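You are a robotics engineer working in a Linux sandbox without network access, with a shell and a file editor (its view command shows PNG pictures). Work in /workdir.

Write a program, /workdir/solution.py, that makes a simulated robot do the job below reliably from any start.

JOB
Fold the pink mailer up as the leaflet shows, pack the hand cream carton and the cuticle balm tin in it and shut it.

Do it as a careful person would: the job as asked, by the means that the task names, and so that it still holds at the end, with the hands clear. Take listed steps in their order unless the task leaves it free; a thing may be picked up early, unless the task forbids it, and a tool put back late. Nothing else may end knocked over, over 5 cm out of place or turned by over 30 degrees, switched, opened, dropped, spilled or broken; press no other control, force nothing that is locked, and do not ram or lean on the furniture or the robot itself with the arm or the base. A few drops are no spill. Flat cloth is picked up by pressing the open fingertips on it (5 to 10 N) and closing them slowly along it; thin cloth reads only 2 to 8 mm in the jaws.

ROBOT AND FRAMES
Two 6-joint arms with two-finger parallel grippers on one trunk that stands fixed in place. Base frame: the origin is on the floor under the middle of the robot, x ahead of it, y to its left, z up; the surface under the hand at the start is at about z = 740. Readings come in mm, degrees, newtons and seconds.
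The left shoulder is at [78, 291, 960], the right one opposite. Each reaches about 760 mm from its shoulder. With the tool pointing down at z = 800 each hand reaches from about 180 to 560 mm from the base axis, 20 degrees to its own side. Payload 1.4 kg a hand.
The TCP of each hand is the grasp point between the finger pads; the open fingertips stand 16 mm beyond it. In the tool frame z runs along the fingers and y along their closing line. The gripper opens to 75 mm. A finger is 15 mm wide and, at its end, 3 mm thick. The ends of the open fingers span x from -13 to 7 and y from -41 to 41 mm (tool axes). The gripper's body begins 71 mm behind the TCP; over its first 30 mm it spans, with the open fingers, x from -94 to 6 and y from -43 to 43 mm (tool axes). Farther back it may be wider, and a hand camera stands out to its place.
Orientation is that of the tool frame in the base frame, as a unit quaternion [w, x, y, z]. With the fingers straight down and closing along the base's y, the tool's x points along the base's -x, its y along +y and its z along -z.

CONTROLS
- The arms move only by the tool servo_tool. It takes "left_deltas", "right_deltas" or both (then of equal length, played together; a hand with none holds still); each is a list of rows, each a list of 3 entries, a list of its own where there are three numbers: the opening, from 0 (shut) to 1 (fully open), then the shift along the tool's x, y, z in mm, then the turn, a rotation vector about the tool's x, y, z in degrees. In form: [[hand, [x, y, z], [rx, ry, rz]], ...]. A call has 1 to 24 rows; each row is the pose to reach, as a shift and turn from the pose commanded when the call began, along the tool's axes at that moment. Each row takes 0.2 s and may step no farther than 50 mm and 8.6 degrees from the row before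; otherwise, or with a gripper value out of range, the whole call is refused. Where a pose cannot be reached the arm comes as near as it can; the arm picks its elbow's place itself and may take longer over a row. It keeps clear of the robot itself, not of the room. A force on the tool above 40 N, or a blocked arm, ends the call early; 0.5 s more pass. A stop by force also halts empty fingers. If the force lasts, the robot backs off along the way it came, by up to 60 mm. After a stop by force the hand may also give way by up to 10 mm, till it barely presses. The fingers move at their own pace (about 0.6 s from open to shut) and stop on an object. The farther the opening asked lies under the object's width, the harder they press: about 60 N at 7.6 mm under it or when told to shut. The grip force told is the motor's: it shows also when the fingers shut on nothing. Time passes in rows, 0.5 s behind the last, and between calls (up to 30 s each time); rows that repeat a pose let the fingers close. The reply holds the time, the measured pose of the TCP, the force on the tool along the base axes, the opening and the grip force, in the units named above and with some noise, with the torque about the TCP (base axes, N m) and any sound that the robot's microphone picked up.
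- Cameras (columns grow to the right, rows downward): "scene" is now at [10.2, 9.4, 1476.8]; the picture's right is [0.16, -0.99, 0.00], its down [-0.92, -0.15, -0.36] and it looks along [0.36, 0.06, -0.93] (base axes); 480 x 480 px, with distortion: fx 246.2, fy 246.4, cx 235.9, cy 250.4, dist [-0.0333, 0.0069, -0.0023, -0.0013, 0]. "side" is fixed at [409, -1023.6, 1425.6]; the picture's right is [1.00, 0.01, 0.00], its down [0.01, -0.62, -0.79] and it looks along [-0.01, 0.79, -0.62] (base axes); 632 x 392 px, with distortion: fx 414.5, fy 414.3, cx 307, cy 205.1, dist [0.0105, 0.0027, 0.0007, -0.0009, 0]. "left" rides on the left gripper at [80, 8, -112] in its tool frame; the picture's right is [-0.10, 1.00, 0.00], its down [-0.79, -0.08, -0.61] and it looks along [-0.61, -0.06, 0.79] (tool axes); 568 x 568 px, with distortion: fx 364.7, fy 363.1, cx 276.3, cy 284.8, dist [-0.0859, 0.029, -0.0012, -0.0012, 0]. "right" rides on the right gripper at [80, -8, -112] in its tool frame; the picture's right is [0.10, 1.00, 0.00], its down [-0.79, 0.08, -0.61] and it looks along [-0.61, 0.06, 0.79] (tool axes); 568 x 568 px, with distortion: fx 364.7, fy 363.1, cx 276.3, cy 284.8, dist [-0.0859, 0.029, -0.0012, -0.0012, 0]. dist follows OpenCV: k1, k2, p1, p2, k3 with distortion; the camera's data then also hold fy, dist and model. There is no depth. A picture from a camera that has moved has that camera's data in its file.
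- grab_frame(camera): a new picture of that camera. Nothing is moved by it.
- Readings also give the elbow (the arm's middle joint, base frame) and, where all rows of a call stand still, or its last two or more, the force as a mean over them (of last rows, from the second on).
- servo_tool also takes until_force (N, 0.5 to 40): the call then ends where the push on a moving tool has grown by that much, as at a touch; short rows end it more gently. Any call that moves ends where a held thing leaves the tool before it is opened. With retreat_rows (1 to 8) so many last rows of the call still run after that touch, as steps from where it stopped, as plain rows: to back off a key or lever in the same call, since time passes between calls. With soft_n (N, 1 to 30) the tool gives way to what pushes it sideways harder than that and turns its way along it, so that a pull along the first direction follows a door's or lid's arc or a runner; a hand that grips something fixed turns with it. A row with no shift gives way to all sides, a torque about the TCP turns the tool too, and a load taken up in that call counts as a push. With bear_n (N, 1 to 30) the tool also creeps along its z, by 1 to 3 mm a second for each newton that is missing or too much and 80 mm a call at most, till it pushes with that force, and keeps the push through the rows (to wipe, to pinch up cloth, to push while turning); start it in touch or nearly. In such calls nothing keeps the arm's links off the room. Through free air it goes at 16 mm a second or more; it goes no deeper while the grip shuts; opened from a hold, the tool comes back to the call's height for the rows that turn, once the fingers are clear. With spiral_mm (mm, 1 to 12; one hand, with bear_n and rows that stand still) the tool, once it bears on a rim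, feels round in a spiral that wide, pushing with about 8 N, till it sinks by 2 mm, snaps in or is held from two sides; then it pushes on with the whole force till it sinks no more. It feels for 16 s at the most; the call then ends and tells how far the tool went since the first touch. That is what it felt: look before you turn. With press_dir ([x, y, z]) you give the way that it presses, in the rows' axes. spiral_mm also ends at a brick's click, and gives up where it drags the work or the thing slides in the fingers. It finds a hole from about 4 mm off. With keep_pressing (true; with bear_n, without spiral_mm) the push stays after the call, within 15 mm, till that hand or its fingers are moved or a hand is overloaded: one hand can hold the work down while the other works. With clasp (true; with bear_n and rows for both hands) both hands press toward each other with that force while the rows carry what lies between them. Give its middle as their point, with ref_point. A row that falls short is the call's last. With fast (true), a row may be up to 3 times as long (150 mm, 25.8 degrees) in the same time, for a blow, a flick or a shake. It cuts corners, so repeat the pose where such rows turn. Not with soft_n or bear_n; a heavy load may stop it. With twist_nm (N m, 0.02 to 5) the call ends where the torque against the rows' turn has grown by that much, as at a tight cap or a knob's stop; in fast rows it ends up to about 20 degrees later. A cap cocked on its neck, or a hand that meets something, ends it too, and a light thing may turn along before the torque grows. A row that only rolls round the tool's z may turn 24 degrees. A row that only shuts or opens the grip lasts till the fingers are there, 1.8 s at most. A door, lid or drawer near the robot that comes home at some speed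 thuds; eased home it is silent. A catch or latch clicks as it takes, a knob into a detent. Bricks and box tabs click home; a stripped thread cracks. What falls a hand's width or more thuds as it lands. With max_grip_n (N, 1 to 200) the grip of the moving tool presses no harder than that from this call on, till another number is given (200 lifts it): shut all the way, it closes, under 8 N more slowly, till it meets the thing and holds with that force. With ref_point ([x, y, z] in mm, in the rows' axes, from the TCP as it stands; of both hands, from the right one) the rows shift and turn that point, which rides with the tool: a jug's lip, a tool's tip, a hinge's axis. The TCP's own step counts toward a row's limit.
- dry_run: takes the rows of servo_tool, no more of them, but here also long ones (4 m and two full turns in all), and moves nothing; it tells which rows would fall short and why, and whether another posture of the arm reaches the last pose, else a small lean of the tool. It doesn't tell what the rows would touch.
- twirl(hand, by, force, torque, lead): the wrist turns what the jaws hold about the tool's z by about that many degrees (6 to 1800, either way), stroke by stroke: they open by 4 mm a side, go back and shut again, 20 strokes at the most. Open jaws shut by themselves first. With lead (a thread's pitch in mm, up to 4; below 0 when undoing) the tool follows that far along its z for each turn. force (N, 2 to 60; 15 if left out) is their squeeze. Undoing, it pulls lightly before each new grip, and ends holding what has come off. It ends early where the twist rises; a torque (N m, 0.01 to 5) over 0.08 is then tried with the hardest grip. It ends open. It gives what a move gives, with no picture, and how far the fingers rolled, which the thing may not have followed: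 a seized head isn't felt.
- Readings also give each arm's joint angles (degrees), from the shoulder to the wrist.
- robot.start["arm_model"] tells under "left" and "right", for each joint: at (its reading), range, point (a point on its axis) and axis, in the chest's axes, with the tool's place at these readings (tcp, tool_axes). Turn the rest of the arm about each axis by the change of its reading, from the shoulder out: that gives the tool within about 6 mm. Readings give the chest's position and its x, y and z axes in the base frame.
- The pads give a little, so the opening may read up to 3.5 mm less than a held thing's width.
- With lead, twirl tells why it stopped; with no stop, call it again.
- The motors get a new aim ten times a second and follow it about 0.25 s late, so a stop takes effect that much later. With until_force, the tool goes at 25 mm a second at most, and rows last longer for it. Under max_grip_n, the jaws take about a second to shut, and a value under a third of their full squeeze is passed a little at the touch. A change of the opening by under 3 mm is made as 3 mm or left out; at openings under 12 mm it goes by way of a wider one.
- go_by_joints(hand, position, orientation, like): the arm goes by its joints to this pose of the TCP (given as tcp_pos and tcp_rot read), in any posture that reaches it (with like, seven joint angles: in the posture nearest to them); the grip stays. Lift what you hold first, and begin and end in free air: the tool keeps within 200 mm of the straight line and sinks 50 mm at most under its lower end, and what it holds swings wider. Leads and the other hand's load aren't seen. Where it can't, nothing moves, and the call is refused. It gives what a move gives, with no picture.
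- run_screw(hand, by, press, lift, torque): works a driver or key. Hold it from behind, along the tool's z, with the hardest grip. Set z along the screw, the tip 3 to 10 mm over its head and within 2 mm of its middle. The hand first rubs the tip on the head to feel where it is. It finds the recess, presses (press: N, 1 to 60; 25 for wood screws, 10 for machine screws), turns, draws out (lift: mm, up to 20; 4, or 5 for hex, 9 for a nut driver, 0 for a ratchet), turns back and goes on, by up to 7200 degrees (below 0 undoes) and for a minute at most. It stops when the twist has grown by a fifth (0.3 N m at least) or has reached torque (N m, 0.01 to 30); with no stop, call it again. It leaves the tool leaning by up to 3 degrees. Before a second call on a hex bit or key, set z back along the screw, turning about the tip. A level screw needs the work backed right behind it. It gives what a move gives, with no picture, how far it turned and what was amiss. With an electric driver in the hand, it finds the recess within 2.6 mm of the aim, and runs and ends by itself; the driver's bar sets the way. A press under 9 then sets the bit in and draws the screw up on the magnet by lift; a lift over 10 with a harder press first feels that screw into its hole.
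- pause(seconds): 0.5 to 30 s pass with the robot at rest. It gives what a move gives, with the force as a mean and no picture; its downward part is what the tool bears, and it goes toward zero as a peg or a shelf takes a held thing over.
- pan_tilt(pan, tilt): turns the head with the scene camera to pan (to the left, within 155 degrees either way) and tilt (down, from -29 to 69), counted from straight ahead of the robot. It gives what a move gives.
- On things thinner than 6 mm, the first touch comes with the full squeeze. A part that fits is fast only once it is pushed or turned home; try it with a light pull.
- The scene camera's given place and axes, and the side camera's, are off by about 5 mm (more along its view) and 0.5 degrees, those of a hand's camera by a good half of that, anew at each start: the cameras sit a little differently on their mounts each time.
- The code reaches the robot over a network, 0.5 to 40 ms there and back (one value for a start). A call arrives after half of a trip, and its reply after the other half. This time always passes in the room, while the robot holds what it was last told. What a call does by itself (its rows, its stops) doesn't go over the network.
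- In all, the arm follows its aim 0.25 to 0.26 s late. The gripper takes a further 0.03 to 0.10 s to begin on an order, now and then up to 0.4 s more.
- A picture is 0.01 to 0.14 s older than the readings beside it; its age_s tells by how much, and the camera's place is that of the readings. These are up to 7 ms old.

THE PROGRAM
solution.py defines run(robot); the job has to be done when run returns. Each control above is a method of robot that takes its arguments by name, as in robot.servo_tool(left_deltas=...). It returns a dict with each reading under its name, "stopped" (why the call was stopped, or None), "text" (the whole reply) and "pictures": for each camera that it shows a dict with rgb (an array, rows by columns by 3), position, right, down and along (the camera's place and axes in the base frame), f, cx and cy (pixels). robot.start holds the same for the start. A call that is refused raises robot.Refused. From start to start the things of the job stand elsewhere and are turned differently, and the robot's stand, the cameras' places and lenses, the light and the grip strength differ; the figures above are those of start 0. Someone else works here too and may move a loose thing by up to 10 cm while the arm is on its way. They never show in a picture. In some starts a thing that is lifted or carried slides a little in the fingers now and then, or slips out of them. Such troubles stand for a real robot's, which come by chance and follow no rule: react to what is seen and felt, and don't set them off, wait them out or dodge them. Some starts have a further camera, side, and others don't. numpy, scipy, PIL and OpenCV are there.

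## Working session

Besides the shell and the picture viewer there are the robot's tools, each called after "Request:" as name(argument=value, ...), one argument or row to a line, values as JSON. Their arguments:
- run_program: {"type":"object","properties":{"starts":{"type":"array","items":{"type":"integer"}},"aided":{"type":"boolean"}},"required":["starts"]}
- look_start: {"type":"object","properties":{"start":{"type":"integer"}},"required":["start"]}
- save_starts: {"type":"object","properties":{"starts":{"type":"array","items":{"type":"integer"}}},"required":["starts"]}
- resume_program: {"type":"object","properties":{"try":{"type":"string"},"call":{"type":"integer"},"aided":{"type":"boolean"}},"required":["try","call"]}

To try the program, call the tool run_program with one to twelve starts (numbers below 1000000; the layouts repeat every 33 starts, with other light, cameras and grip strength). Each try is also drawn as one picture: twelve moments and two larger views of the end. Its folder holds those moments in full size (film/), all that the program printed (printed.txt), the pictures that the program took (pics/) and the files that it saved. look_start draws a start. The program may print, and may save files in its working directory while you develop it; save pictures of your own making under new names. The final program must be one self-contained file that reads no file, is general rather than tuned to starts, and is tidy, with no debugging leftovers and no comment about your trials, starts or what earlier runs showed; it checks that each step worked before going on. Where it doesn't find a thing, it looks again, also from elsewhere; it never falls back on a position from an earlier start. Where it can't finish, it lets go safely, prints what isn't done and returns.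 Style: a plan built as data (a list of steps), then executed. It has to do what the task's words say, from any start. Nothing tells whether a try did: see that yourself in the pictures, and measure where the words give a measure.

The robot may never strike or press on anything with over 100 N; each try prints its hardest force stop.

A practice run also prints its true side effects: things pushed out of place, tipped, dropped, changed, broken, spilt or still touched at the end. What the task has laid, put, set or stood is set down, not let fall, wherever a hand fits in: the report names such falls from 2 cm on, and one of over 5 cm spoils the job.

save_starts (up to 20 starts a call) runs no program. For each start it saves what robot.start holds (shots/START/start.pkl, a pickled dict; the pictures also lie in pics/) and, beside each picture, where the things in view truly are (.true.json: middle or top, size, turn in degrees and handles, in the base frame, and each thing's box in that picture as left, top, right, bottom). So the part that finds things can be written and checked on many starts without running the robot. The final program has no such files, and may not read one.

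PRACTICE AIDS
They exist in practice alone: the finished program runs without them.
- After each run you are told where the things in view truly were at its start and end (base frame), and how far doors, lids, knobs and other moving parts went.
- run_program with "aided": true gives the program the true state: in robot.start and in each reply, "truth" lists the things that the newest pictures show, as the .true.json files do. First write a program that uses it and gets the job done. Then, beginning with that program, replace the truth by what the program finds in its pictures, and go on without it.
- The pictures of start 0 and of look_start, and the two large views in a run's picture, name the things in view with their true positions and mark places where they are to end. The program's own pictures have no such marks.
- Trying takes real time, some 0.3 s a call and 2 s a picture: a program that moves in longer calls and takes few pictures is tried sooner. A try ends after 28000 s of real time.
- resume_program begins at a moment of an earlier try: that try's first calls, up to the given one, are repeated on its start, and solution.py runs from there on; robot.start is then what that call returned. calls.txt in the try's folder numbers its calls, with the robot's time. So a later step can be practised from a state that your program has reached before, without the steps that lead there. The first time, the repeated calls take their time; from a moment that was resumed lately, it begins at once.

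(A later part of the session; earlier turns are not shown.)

View /workdir/v.png

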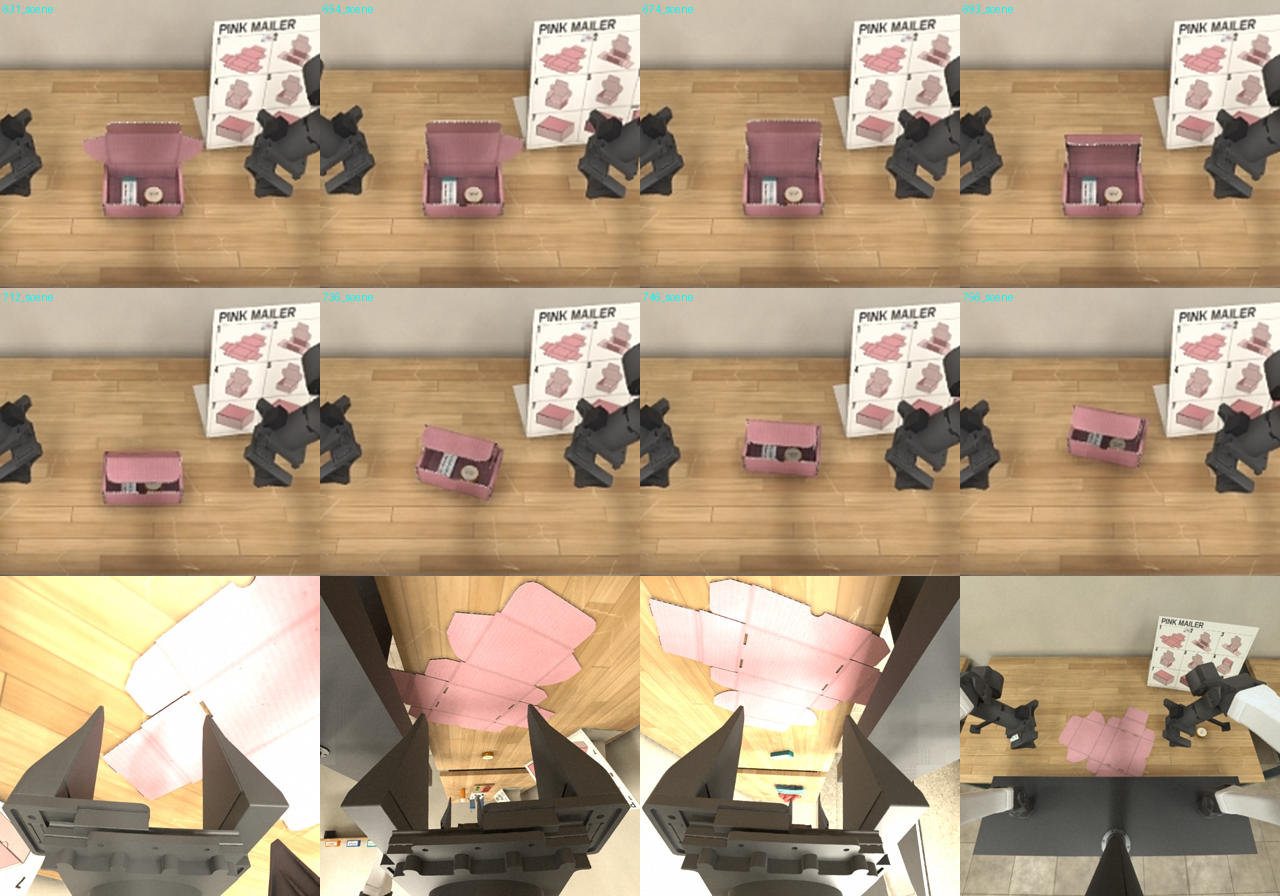

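```bash
cd /workdir && ls && wc -l src/*.py
```

```text
dev
dev_phys
e1.py
e2.py
ed.py
fake.py
fake_all.txt
fk.py
go.sh
lg.sh
lib.py
mk.sh
mont.py
ov.py
ov0.png
ov1.png
ov2.png
p.py
pics
runs
shots
solution.py
src
start0
t1.py
t2.py
t3.py
t4.py
t5.py
t6.py
t7.py
t8.py
tr.sh
trl.sh
v.png
v2.png
   108 src/a_geometry.py
   157 src/b_arms.py
   187 src/c_motion.py
   104 src/d_mailer.py
   230 src/e_vision.py
    66 src/f_things.py
   179 src/g_eyes.py
   213 src/h_blank.py
   234 src/i_tray.py
   251 src/j_pack.py
   148 src/k_lid.py
   115 src/y_plan.py
   134 src/z_dev.py
  2126 total
```

View /workdir/v.png

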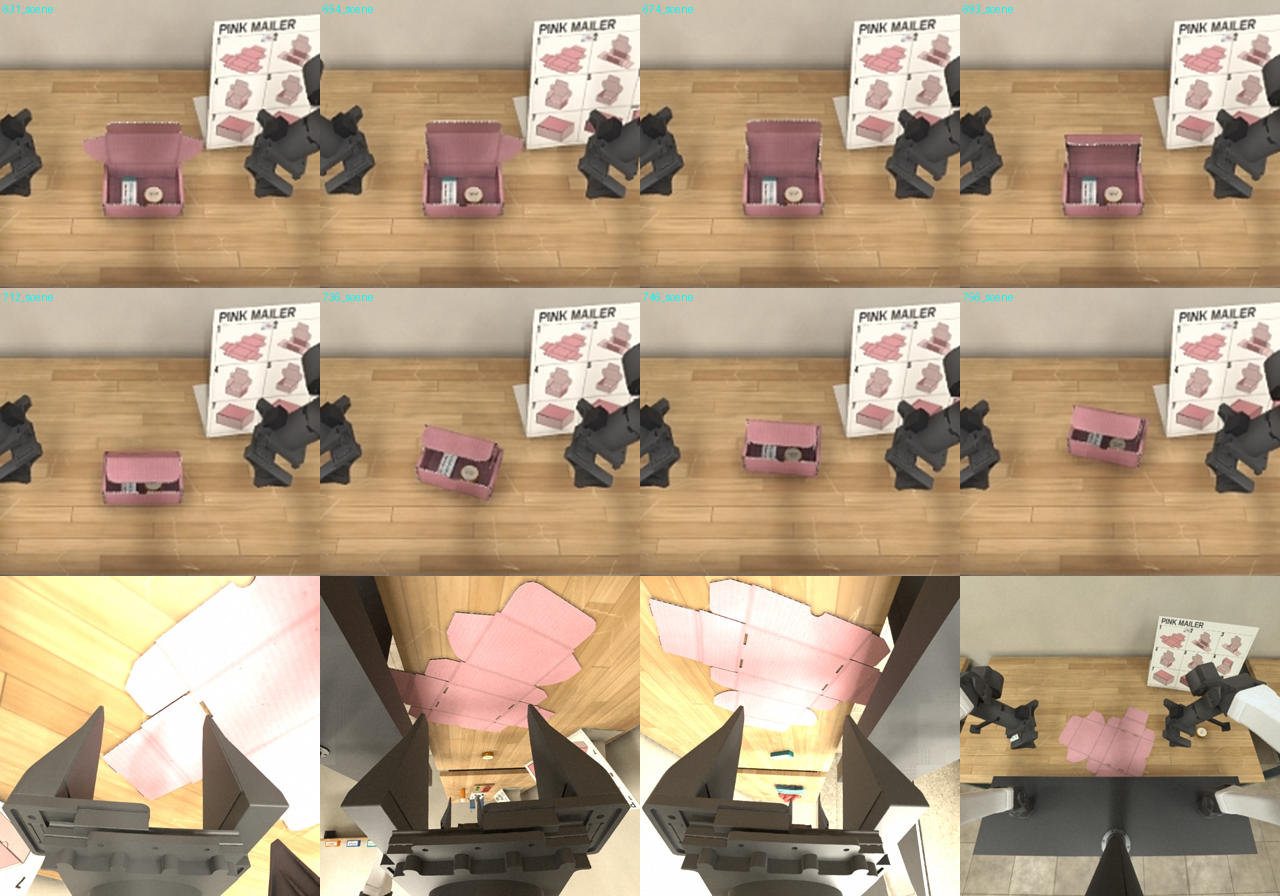

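```bash
cd /workdir && cat src/a_geometry.py src/d_mailer.py src/e_vision.py
```

```text
"""Fold the pink mailer, pack the hand cream carton and the cuticle balm tin in it, and shut it.

Lengths are in mm, angles in degrees and forces in N. The mailer's own axes are u (to the right, seen from its
front), v (towards the lid) and z (up from the table). The mailer is tracked as rigid panels joined by creases.
PLAN, at the end of this file, lists the steps. Each is tried till its test, made on new pictures, is passed.
"""
import re
from collections import Counter, namedtuple
from contextlib import suppress
from functools import partial
from itertools import product

import cv2
import numpy as np
from scipy.spatial.transform import Rotation

# ============================================================================================================= geometry

TABLE = 740.0
UP = np.array([0.0, 0.0, 1.0])


class Trouble(Exception):
    """A step cannot go on as it was planned."""


def sin(angle):
    return np.sin(np.radians(angle))


def cos(angle):
    return np.cos(np.radians(angle))


def wrap(angle):
    return (angle + 180) % 360 - 180


def length(v):
    return float(np.linalg.norm(v))


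def unit(v):
    return np.asarray(v, float) / length(v)


def bearing(v):
    return np.degrees(np.arctan2(v[1], v[0]))


def heading(angle):
    return np.array([cos(angle), sin(angle), 0.0])


def skew(a):
    return np.array([[0, -a[2], a[1]], [a[2], 0, -a[0]], [-a[1], a[0], 0]])


def turn(axis, angle):
    k = skew(axis)
    return np.eye(3) + sin(angle) * k + (1 - cos(angle)) * k @ k


def from_rotvec(v):
    return Rotation.from_rotvec(v).as_matrix()


def to_rotvec(matrix):
    return Rotation.from_matrix(matrix).as_rotvec()


def angle_between(a, b):
    return np.degrees(length(to_rotvec(a.T @ b)))


def nearest_rotation(matrix):
    u, _, v = np.linalg.svd(matrix)
    return u @ v


def tool_axes(z, x):
    """The tool's axes with the fingers along z and the camera as nearly towards x as can be."""
    z = unit(z)
    x = unit(x - z * np.dot(x, z))
    return np.c_[x, np.cross(z, x), z]


class Frame:
    """Axes that stand on the table."""

    def __init__(self, origin, axes):
        self.origin, self.axes = origin, axes

    def point(self, *p):
        return self.origin + self.axes @ p

    def vector(self, *v):
        return self.axes @ v

    def local(self, p):
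        return (p - self.origin) @ self.axes

    def tool(self, z, x):
        return tool_axes(self.axes @ z, self.axes @ x)


def frame_at(pose):
    return Frame(np.array([pose[0], pose[1], TABLE]), turn(UP, pose[2]))


# =============================================================================================================== mailer

CARD = 3.0
WALL, LID, SIDE_WALL, RIDGE = 56.5, 109.5, 93.3, 163.1
TUCK = 229.2

Panel = namedtuple('Panel', 'parent hinge outward outline')


def arc(u, v, radius, first, last):
    return [(u + radius * cos(a), v + radius * sin(a)) for a in np.linspace(first, last, 4)]


def mirrored(half):
    return half + [(-u, v) for u, v in half[::-1]]


def blank_panels():
    """The panels of the flat blank, each after the one that it hangs on."""
    panels = {
        'floor': Panel(None, None, None, mirrored([(SIDE_WALL, -WALL), (SIDE_WALL, WALL)])),
        'front': Panel('floor', (0, -WALL), (0, -1), mirrored(arc(0, -119, 10, 75, 0) + [(90, -119), (90, -WALL)])),
        'back': Panel('floor', (0, WALL), (0, 1), mirrored([(90, WALL), (90, TUCK - LID)])),
        'lid': Panel('back', (0, TUCK - LID), (0, 1), mirrored([(82, TUCK - LID), (82, TUCK)])),
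        'tuck': Panel('lid', (0, TUCK), (0, 1), mirrored([(78, TUCK)] + arc(58, 265, 20, 0, 90)))}
    ear = [(90, 117), (118, 115.3), (142, 101.7), (142, 63.5), (138.5, 60), (90, 60)]
    wing = [(82, 121.5), (90, 122.5), (100, 126.2), (114.2, 137), (125.7, 151.2), (136, 169.5), (136, 203), (82, 221)]
    for hand, k in SIDE.items():
        for name, parent, outline in (
                ('front ear', 'front', [(u, -v) for u, v in ear]), ('back ear', 'back', ear), ('wing', 'lid', wing),
                ('outer', 'floor', [(SIDE_WALL, -58), (156.3, -58), (156.3, 58), (SIDE_WALL, 58)]),
                ('top', f'{hand} outer', [(156.3, -54), (RIDGE, -54), (RIDGE, 54), (156.3, 54)]),
                ('inner', f'{hand} top', [(RIDGE, -54), (223, -51.5), (223, 51.5), (RIDGE, 54)])):
            panels[f'{hand} {name}'] = Panel(parent, (k * outline[0][0], 0), (k, 0), [(k * u, v) for u, v in outline])
    return {name: panel._replace(outline=np.array(panel.outline, float)) for name, panel in panels.items()}


PANELS = blank_panels()
CREASES = list(PANELS)[1:]
SLOT = {name: 3 + i for i, name in enumerate(CREASES)}      # a state is the floor's x, y and turn, then the creases


def changed(state, angles):
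    state = state.copy()
    for name, angle in angles.items():
        state[SLOT[name]] = angle
    return state


def panel_frames(state):
    """Where each panel is: a frame that takes its points from the flat blank into the room."""
    frames = {'floor': frame_at(state)}
    for name in CREASES:
        panel = PANELS[name]
        parent, hinge = frames[panel.parent], np.array([*panel.hinge, CARD / 2])
        fold = turn([panel.outward[1], -panel.outward[0], 0], state[SLOT[name]])
        frames[name] = Frame(parent.point(*(hinge - fold @ hinge)), parent.axes @ fold)
    return frames


def panel_corners(state, z=CARD / 2):
    return [frame.origin + np.c_[panel.outline, np.full(len(panel.outline), z)] @ frame.axes.T
            for panel, frame in zip(PANELS.values(), panel_frames(state).values())]


def rim_samples():
    """Points along the panels' edges: u, v, the outward normal, the panel, and whether the edge is a cut one."""
    samples = []
    for index, (name, panel) in enumerate(PANELS.items()):
        hinges = [p for p in PANELS.values() if p.parent and (p is panel or p.parent == name)]
        ring = panel.outline if cv2.contourArea(np.float32(panel.outline), True) > 0 else panel.outline[::-1]
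        for a, b in zip(ring, np.roll(ring, -1, 0)):
            span, along = length(b - a) - 5, unit(b - a)
            cut = all(abs(np.dot((a + b) / 2 - p.hinge, p.outward)) > .5 for p in hinges)
            for s in np.linspace(0, span, int(span / 5) + 1) if span >= 1 else []:
                u, v = a + along * (s + 2.5)
                if not (abs(u) > 222 and 14 < abs(v) < 44):     # the tabs
                    samples.append([u, v, along[1], -along[0], index, cut])
    return np.array(samples)


RIM = rim_samples()


def placed(frames, points, index):
    """Points of the flat blank, each on the panel of that index, in the room."""
    axes, origins = np.array([f.axes for f in frames.values()]), np.array([f.origin for f in frames.values()])
    return np.einsum('nij,nj->ni', axes[index], points) + origins[index]


def first_hit(frames, origin, rays, skip):
    """How far along each ray the first panel lies, leaving out the panel of index skip."""
    nearest = np.full(len(rays), np.inf)
    for index, (panel, frame) in enumerate(zip(PANELS.values(), frames.values())):
        start, along = frame.local(origin), rays @ frame.axes
        far = (np.array([[0], [CARD]]) - start[2]) / np.where(np.abs(along[:, 2]) < 1e-9, 1e-9, along[:, 2])
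        u, v = ((start[i] + along[:, i] * far)[..., None] for i in (0, 1))
        (u0, v0), (u1, v1) = panel.outline.T, np.roll(panel.outline, -1, 0).T
        crossings = ((v0 > v) != (v1 > v)) & (u < u0 + (v - v0) * (u1 - u0) / (v1 - v0 + 1e-9))
        hit = (crossings.sum(-1) % 2 == 1) & (far > 0) & (skip != index)
        nearest = np.minimum(nearest, np.where(hit, far, np.inf).min(0))
    return nearest


# =============================================================================================================== vision

CELL, MAP_CORNER, MAP_SIZE = 4.0, np.array([0.0, -900.0]), (250, 450)     # a map of the table; its rows run along x
HAND_SLACK, SCENE_SLACK = np.r_[.7, .7, .7, 1, 1, 1], np.r_[1, 1, 1, .5, .5, .5]


def to_cells(p):
    return ((np.asarray(p)[..., :2] - MAP_CORNER) / CELL)[..., ::-1]


def map_points(z=TABLE):
    x, y = np.indices(MAP_SIZE) * CELL + MAP_CORNER[:, None, None]
    return np.stack([x, y, np.full(MAP_SIZE, z)], -1)


def sample(image, pixels, outside=np.nan):
    x, y = np.float32(pixels[..., 0]), np.float32(pixels[..., 1])
    return cv2.remap(image, x, y, cv2.INTER_LINEAR, borderValue=(outside,) * 4)


def nudged(place, by):
    return place[0] + by[:3], from_rotvec(by[3:] / LEVER) @ place[1]


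class View:
    """A picture and its camera's place, which may be off by about `slack`."""

    def __init__(self, picture, place, slack):
        self.place, self.slack = place, np.array(slack, float)
        self.focal = np.array([picture['f'], picture.get('fy', picture['f'])])
        self.centre, self.dist = np.array([picture['cx'], picture['cy']]), np.array(picture.get('dist', [0.0] * 5))
        self.rgb = cv2.GaussianBlur(np.float32(picture['rgb']), (0, 0), .8)
        red, green, blue = np.moveaxis(self.rgb, -1, 0)
        self.light = (red + green + blue) / 3
        self.lit = self.light > .45 * np.percentile(self.light, 85)      # the hands are dark
        pink = (red + blue - 2 * green) / (3 * self.light + 150)
        self.pink = np.float32((pink - np.clip(np.percentile(pink[self.lit], 15) + .005, -.04, .005)) / .1)
        self.card = np.float32(np.where(self.pink > .5, 1, np.where(self.lit, -1, 0)))
        warmth, verdure = np.log((red + 20) / (blue + 20)), np.log((green + 20) / (red + 20))
        wood = (self.card < 0) & (warmth > np.percentile(warmth[self.card < 0], 93) - .2)
        cool = np.median(warmth[wood]) - warmth
        self.wood = np.float32((self.card < 0) & (np.abs(cool) < .18) & (self.light > .7 * np.median(self.light[wood])))
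        self.pale, self.gold = np.clip(cool / .12 - 1, 0, 1) * (self.pink < .5), np.clip(-cool / .15 - 1, 0, 1)
        self.teal = np.clip((verdure - np.median(verdure[wood]) - .23) / .08, 0, 1)

    def project(self, points, place=None):
        at, look = place or self.place
        seen = (points - at) @ look
        x, y = (seen[..., i] / np.maximum(seen[..., 2], 1e-3) for i in (0, 1))
        k1, k2, p1, p2, k3 = self.dist
        r2 = np.minimum(x * x + y * y, 3.0)
        gain = 1 + r2 * (k1 + r2 * (k2 + r2 * k3))
        return self.centre + self.focal * np.stack([x * gain + 2 * p1 * x * y + p2 * (r2 + 2 * x * x),
                                                    y * gain + 2 * p2 * x * y + p1 * (r2 + 2 * y * y)], -1)

    def rays(self, pixels, place=None):
        matrix = np.array([[self.focal[0], 0, self.centre[0]], [0, self.focal[1], self.centre[1]], [0, 0, 1]])
        flat = cv2.undistortPoints(np.reshape(pixels, (-1, 1, 2)).astype(float), matrix, self.dist).reshape(-1, 2)
        return np.c_[flat, np.ones(len(flat))] @ (place or self.place)[1].T

    def shadow(self, points):
        """The places on the table that these points hide."""
        at = self.place[0]
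        return at + (points - at) * ((TABLE - at[2]) / np.minimum(points[:, 2:] - at[2], -20))

    def from_above(self, image, z=TABLE):
        return sample(image, self.project(map_points(z)), 0)


def outline_map(view, state):
    """The cells of the table's map that the mailer covers in this view."""
    covered = np.zeros(MAP_SIZE, np.float32)
    for corners in panel_corners(state):
        cv2.fillPoly(covered, [np.int32(to_cells(view.shadow(corners)) * 8)], 1, shift=3)
    return covered


def search_mailer(view, state, turns):
    """The pose, anywhere on the table and turned by one of `turns`, that covers the pink in the view best."""
    seen = view.from_above(view.card)
    for tried in (turns, (-3, 0, 3), (-1.5, 0, 1.5)):
        found = []
        for by in tried:
            turned = np.r_[state[:2], state[2] + by, state[3:]]
            covered = outline_map(view, turned)
            x, y, w, h = cv2.boundingRect(np.uint8(covered))
            scores = cv2.matchTemplate(np.pad(seen, 30), covered[y:y + h, x:x + w], cv2.TM_CCORR)
            _, score, _, (column, row) = cv2.minMaxLoc(scores)
            turned[:2] += CELL * np.array([row - 30 - y, column - 30 - x])
            found.append((score / covered.sum(), score, turned))
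        share, _, state = max(found, key=lambda f: f[1])
    return state, share


Rim = namedtuple('Rim', 'points index normal kind pixels weight', defaults=(None, None))
OUTLINE, CUT, SHADE = range(3)      # an edge shows against the table, as a line of bare card, or as a change of shade


def visible_rim(state, view, place, chosen=RIM):
    """The points of the panels' edges that a view should show."""
    frames, index, (at, look) = panel_frames(state), chosen[:, 4].astype(int), place
    points, normal = np.c_[chosen[:, :2], np.full(len(chosen), CARD / 2)], np.c_[chosen[:, 2:4], np.zeros(len(chosen))]
    where = placed(frames, points, index)
    pixels, depth = view.project(where, place), (where - at) @ look[:, 2]
    along, out, up = (view.project(placed(frames, points + d, index), place) - pixels
                      for d in (np.cross(UP, normal), normal, UP * CARD))
    scale = np.linalg.norm(along, axis=1)
    across = np.c_[along[:, 1], -along[:, 0]] / (scale[:, None] + 1e-9)
    across *= np.sign((out * across).sum(1))[:, None]
    band = (up * across).sum(1)
    facing = np.sign(((at - where) * (placed(frames, points + UP, index) - where)).sum(1))
    size = np.array(view.light.shape[::-1])
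    keep = (depth > 30) & ((pixels > 4) & (pixels < size - 4)).all(1) & (scale * depth / view.focal[0] > .3)
    points, index, across, band, facing, cut, where, pixels, depth = (
        a[keep] for a in (points, index, across, band, facing, chosen[:, 5] > 0, where, pixels, depth))
    if not keep.any():
        return Rim(points, index, across, index)
    rays = np.vstack([where - at] + [view.rays(pixels + across * k, place) for k in (2.5, 6)])
    before, *beside = first_hit(frames, at, rays, np.tile(index, 3)).reshape(3, -1)
    behind = np.minimum(*beside)
    kind = np.where(np.isinf(behind), OUTLINE, np.where(cut & (-band * facing > .7), CUT, SHADE))
    points[:, 2] += np.where(kind == CUT, 0, np.where(cut, facing, np.sign(band))) * CARD / 2
    keep = (before > 1 - 1 / depth) & (behind > depth + 8)
    return Rim(points[keep], index[keep], across[keep], kind[keep])


def match_rim(state, view, place, reach, chosen=RIM):
    """The visible rim, with the edges that the picture has within `reach` pixels of it."""
    rim = visible_rim(state, view, place, chosen)
    if not len(rim.index):
        return rim._replace(pixels=rim.normal, weight=np.zeros(0))
    pixels = view.project(placed(panel_frames(state), rim.points, rim.index), place)
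    steps = np.arange(-reach - 3, reach + 3.1, .5)
    lines = pixels[:, None] + rim.normal[:, None] * steps[None, :, None]
    pink, light, card = (sample(image, lines) for image in (view.pink, view.light, view.card))
    outline = (pink[:, 3:-9] - pink[:, 9:-3]) / .35 * (light[:, 9:-3] > .4 * light[:, 3:-9])
    flanks = np.minimum(pink[:, :-12], pink[:, 12:])
    cut = (flanks - pink[:, 6:-6]) / .12 * (flanks > .5)
    shade = np.abs(light[:, 3:-9] - light[:, 9:-3]) / (2 * light[:, 6:-6] + 1) / .025 * (flanks > .5)
    strength = np.nan_to_num(np.choose(rim.kind[:, None], [outline, cut, shade]))
    steps, rows = steps[6:-6], np.arange(len(pixels))
    best = np.clip((strength * (1 - .4 * (steps / reach) ** 2)).argmax(1), 1, len(steps) - 2)
    low, peak, high = (strength[rows, best + k] for k in (-1, 0, 1))
    offset = steps[best] + .5 * np.clip(.5 * (low - high) / np.minimum(low - 2 * peak + high, -1e-6), -1, 1)
    hidden = (np.abs(np.nan_to_num(card[:, reach * 2:-reach * 2])) < .5).mean(1) > .4
    weight = np.where(peak > 1, np.array([1, .7, .25])[rim.kind], np.where(hidden, np.nan, 0))
    return rim._replace(pixels=pixels + rim.normal * offset[:, None], weight=weight)


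Fit = namedtuple('Fit', 'state places information matched share')


def fit_mailer(state, slack, views, reaches=(14, 9, 5, 3, 3)):
    """Move the mailer (each of its numbers by about `slack`) and the cameras till its edges lie on the pictures'."""
    size = len(state)
    first, slack = np.r_[state, np.zeros(6 * len(views))], np.concatenate([slack] + [view.slack for view in views])
    now, free = first.copy(), np.flatnonzero(slack)

    def places(y):
        return [nudged(view.place, by) for view, by in zip(views, y[size:].reshape(-1, 6))]

    def misses(y, rims):
        frames = panel_frames(y)
        return np.concatenate([((view.project(placed(frames, rim.points, rim.index), place) - rim.pixels)
                                * rim.normal).sum(1) for view, place, rim in zip(views, places(y), rims)])

    for reach in reaches:
        rims = [match_rim(now, view, place, max(2, round(reach * view.focal[0] / 365)))
                for view, place in zip(views, places(now))]
        miss, found = misses(now, rims), np.concatenate([rim.weight for rim in rims])
        jac = np.array([(misses(now + .01 * np.eye(len(now))[k], rims) - miss) / .01 for k in free]).T
        step = np.zeros(len(free))
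        for _ in range(5):
            weight = np.nan_to_num(found) / (1 + ((miss + jac @ step) * 5 / reach) ** 2) / (reach / 2) ** 2
            information = jac.T @ (jac * weight[:, None])
            step = -np.linalg.solve(information + np.diag(slack[free] ** -2),
                                    jac.T @ (weight * miss) + (now - first)[free] / slack[free] ** 2)
        now[free] += step
    good = (found > 0) & (np.abs(miss + jac @ step) < 1.5)
    return Fit(now[:size], places(now), information, int(good.sum()), good.sum() / max(1, np.isfinite(found).sum()))


def carried_by(name):
    """The indices of a panel and of all that hang on it."""
    return [list(PANELS).index(name)] + [i for n, p in PANELS.items() if p.parent == name for i in carried_by(n)]


def search_crease(state, views, name, angles):
    """Of these angles of a crease, the one that the views bear out best, with a slight liking for the expected one."""
    chosen, scores = RIM[np.isin(RIM[:, 4], carried_by(name))], []
    seen = [view.from_above(view.card) for view in views]
    for angle in angles:
        tried, score = changed(state, {name: angle}), -abs(angle - state[SLOT[name]]) / 30
        for view, card in zip(views, seen):
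            rim = match_rim(tried, view, view.place, 3, chosen)
            score += np.nansum(np.where(rim.weight == 0, -.3, rim.weight)) + (outline_map(view, tried) * card).sum() / 8
        scores.append(score)
    return angles[int(np.argmax(scores))]


Sighting = namedtuple('Sighting', 'hand posture mount camera information')


def calibrate_arms(arms, sightings, first):
    """Fit both arms' calibrations to sightings of the blank, which lies near the pose `first`; gives its pose."""
    size, pose = len(CAL_MEAN), first.copy()
    for sweep in range(5):
        normal, blank = np.diag(np.r_[CAL_SIGMA, CAL_SIGMA, 5, 5, .8] ** -2), frame_at(pose)
        right = -normal @ np.concatenate([arms[hand].cal - CAL_MEAN for hand in HANDS] + [pose - first])
        for seen in sightings:
            (at, look), change = arms[seen.hand].camera(*seen.posture, seen.mount)
            seen_at, seen_look = blank.point(*seen.camera[0]), blank.axes @ seen.camera[1]
            error = np.r_[at - seen_at, LEVER * to_rotvec(look @ seen_look.T)]
            jac, start = np.zeros((6, len(right))), HANDS.index(seen.hand) * size
            jac[:, start:start + size] = change
            jac[:2, -3:-1] = -np.eye(2)
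            jac[:, -1] = -np.radians(np.r_[np.cross(UP, seen_at - blank.origin), 0, 0, LEVER])
            wobble = change[:, :6] * [.1, .05, .05, .1, .15, .15]
            spread = np.linalg.inv(seen.information + 1e-3 * np.eye(6)) + wobble @ wobble.T + .1 * np.eye(6)
            weight = np.linalg.inv(spread)
            weight /= 1 + (error @ weight @ error / 20 if sweep > 1 else 0)
            normal += jac.T @ weight @ jac
            right -= jac.T @ weight @ error
        step = np.linalg.solve(normal, right)
        for i, hand in enumerate(HANDS):
            arms[hand].cal = arms[hand].cal + step[i * size:(i + 1) * size]
        pose += step[-3:]
    return pose
```

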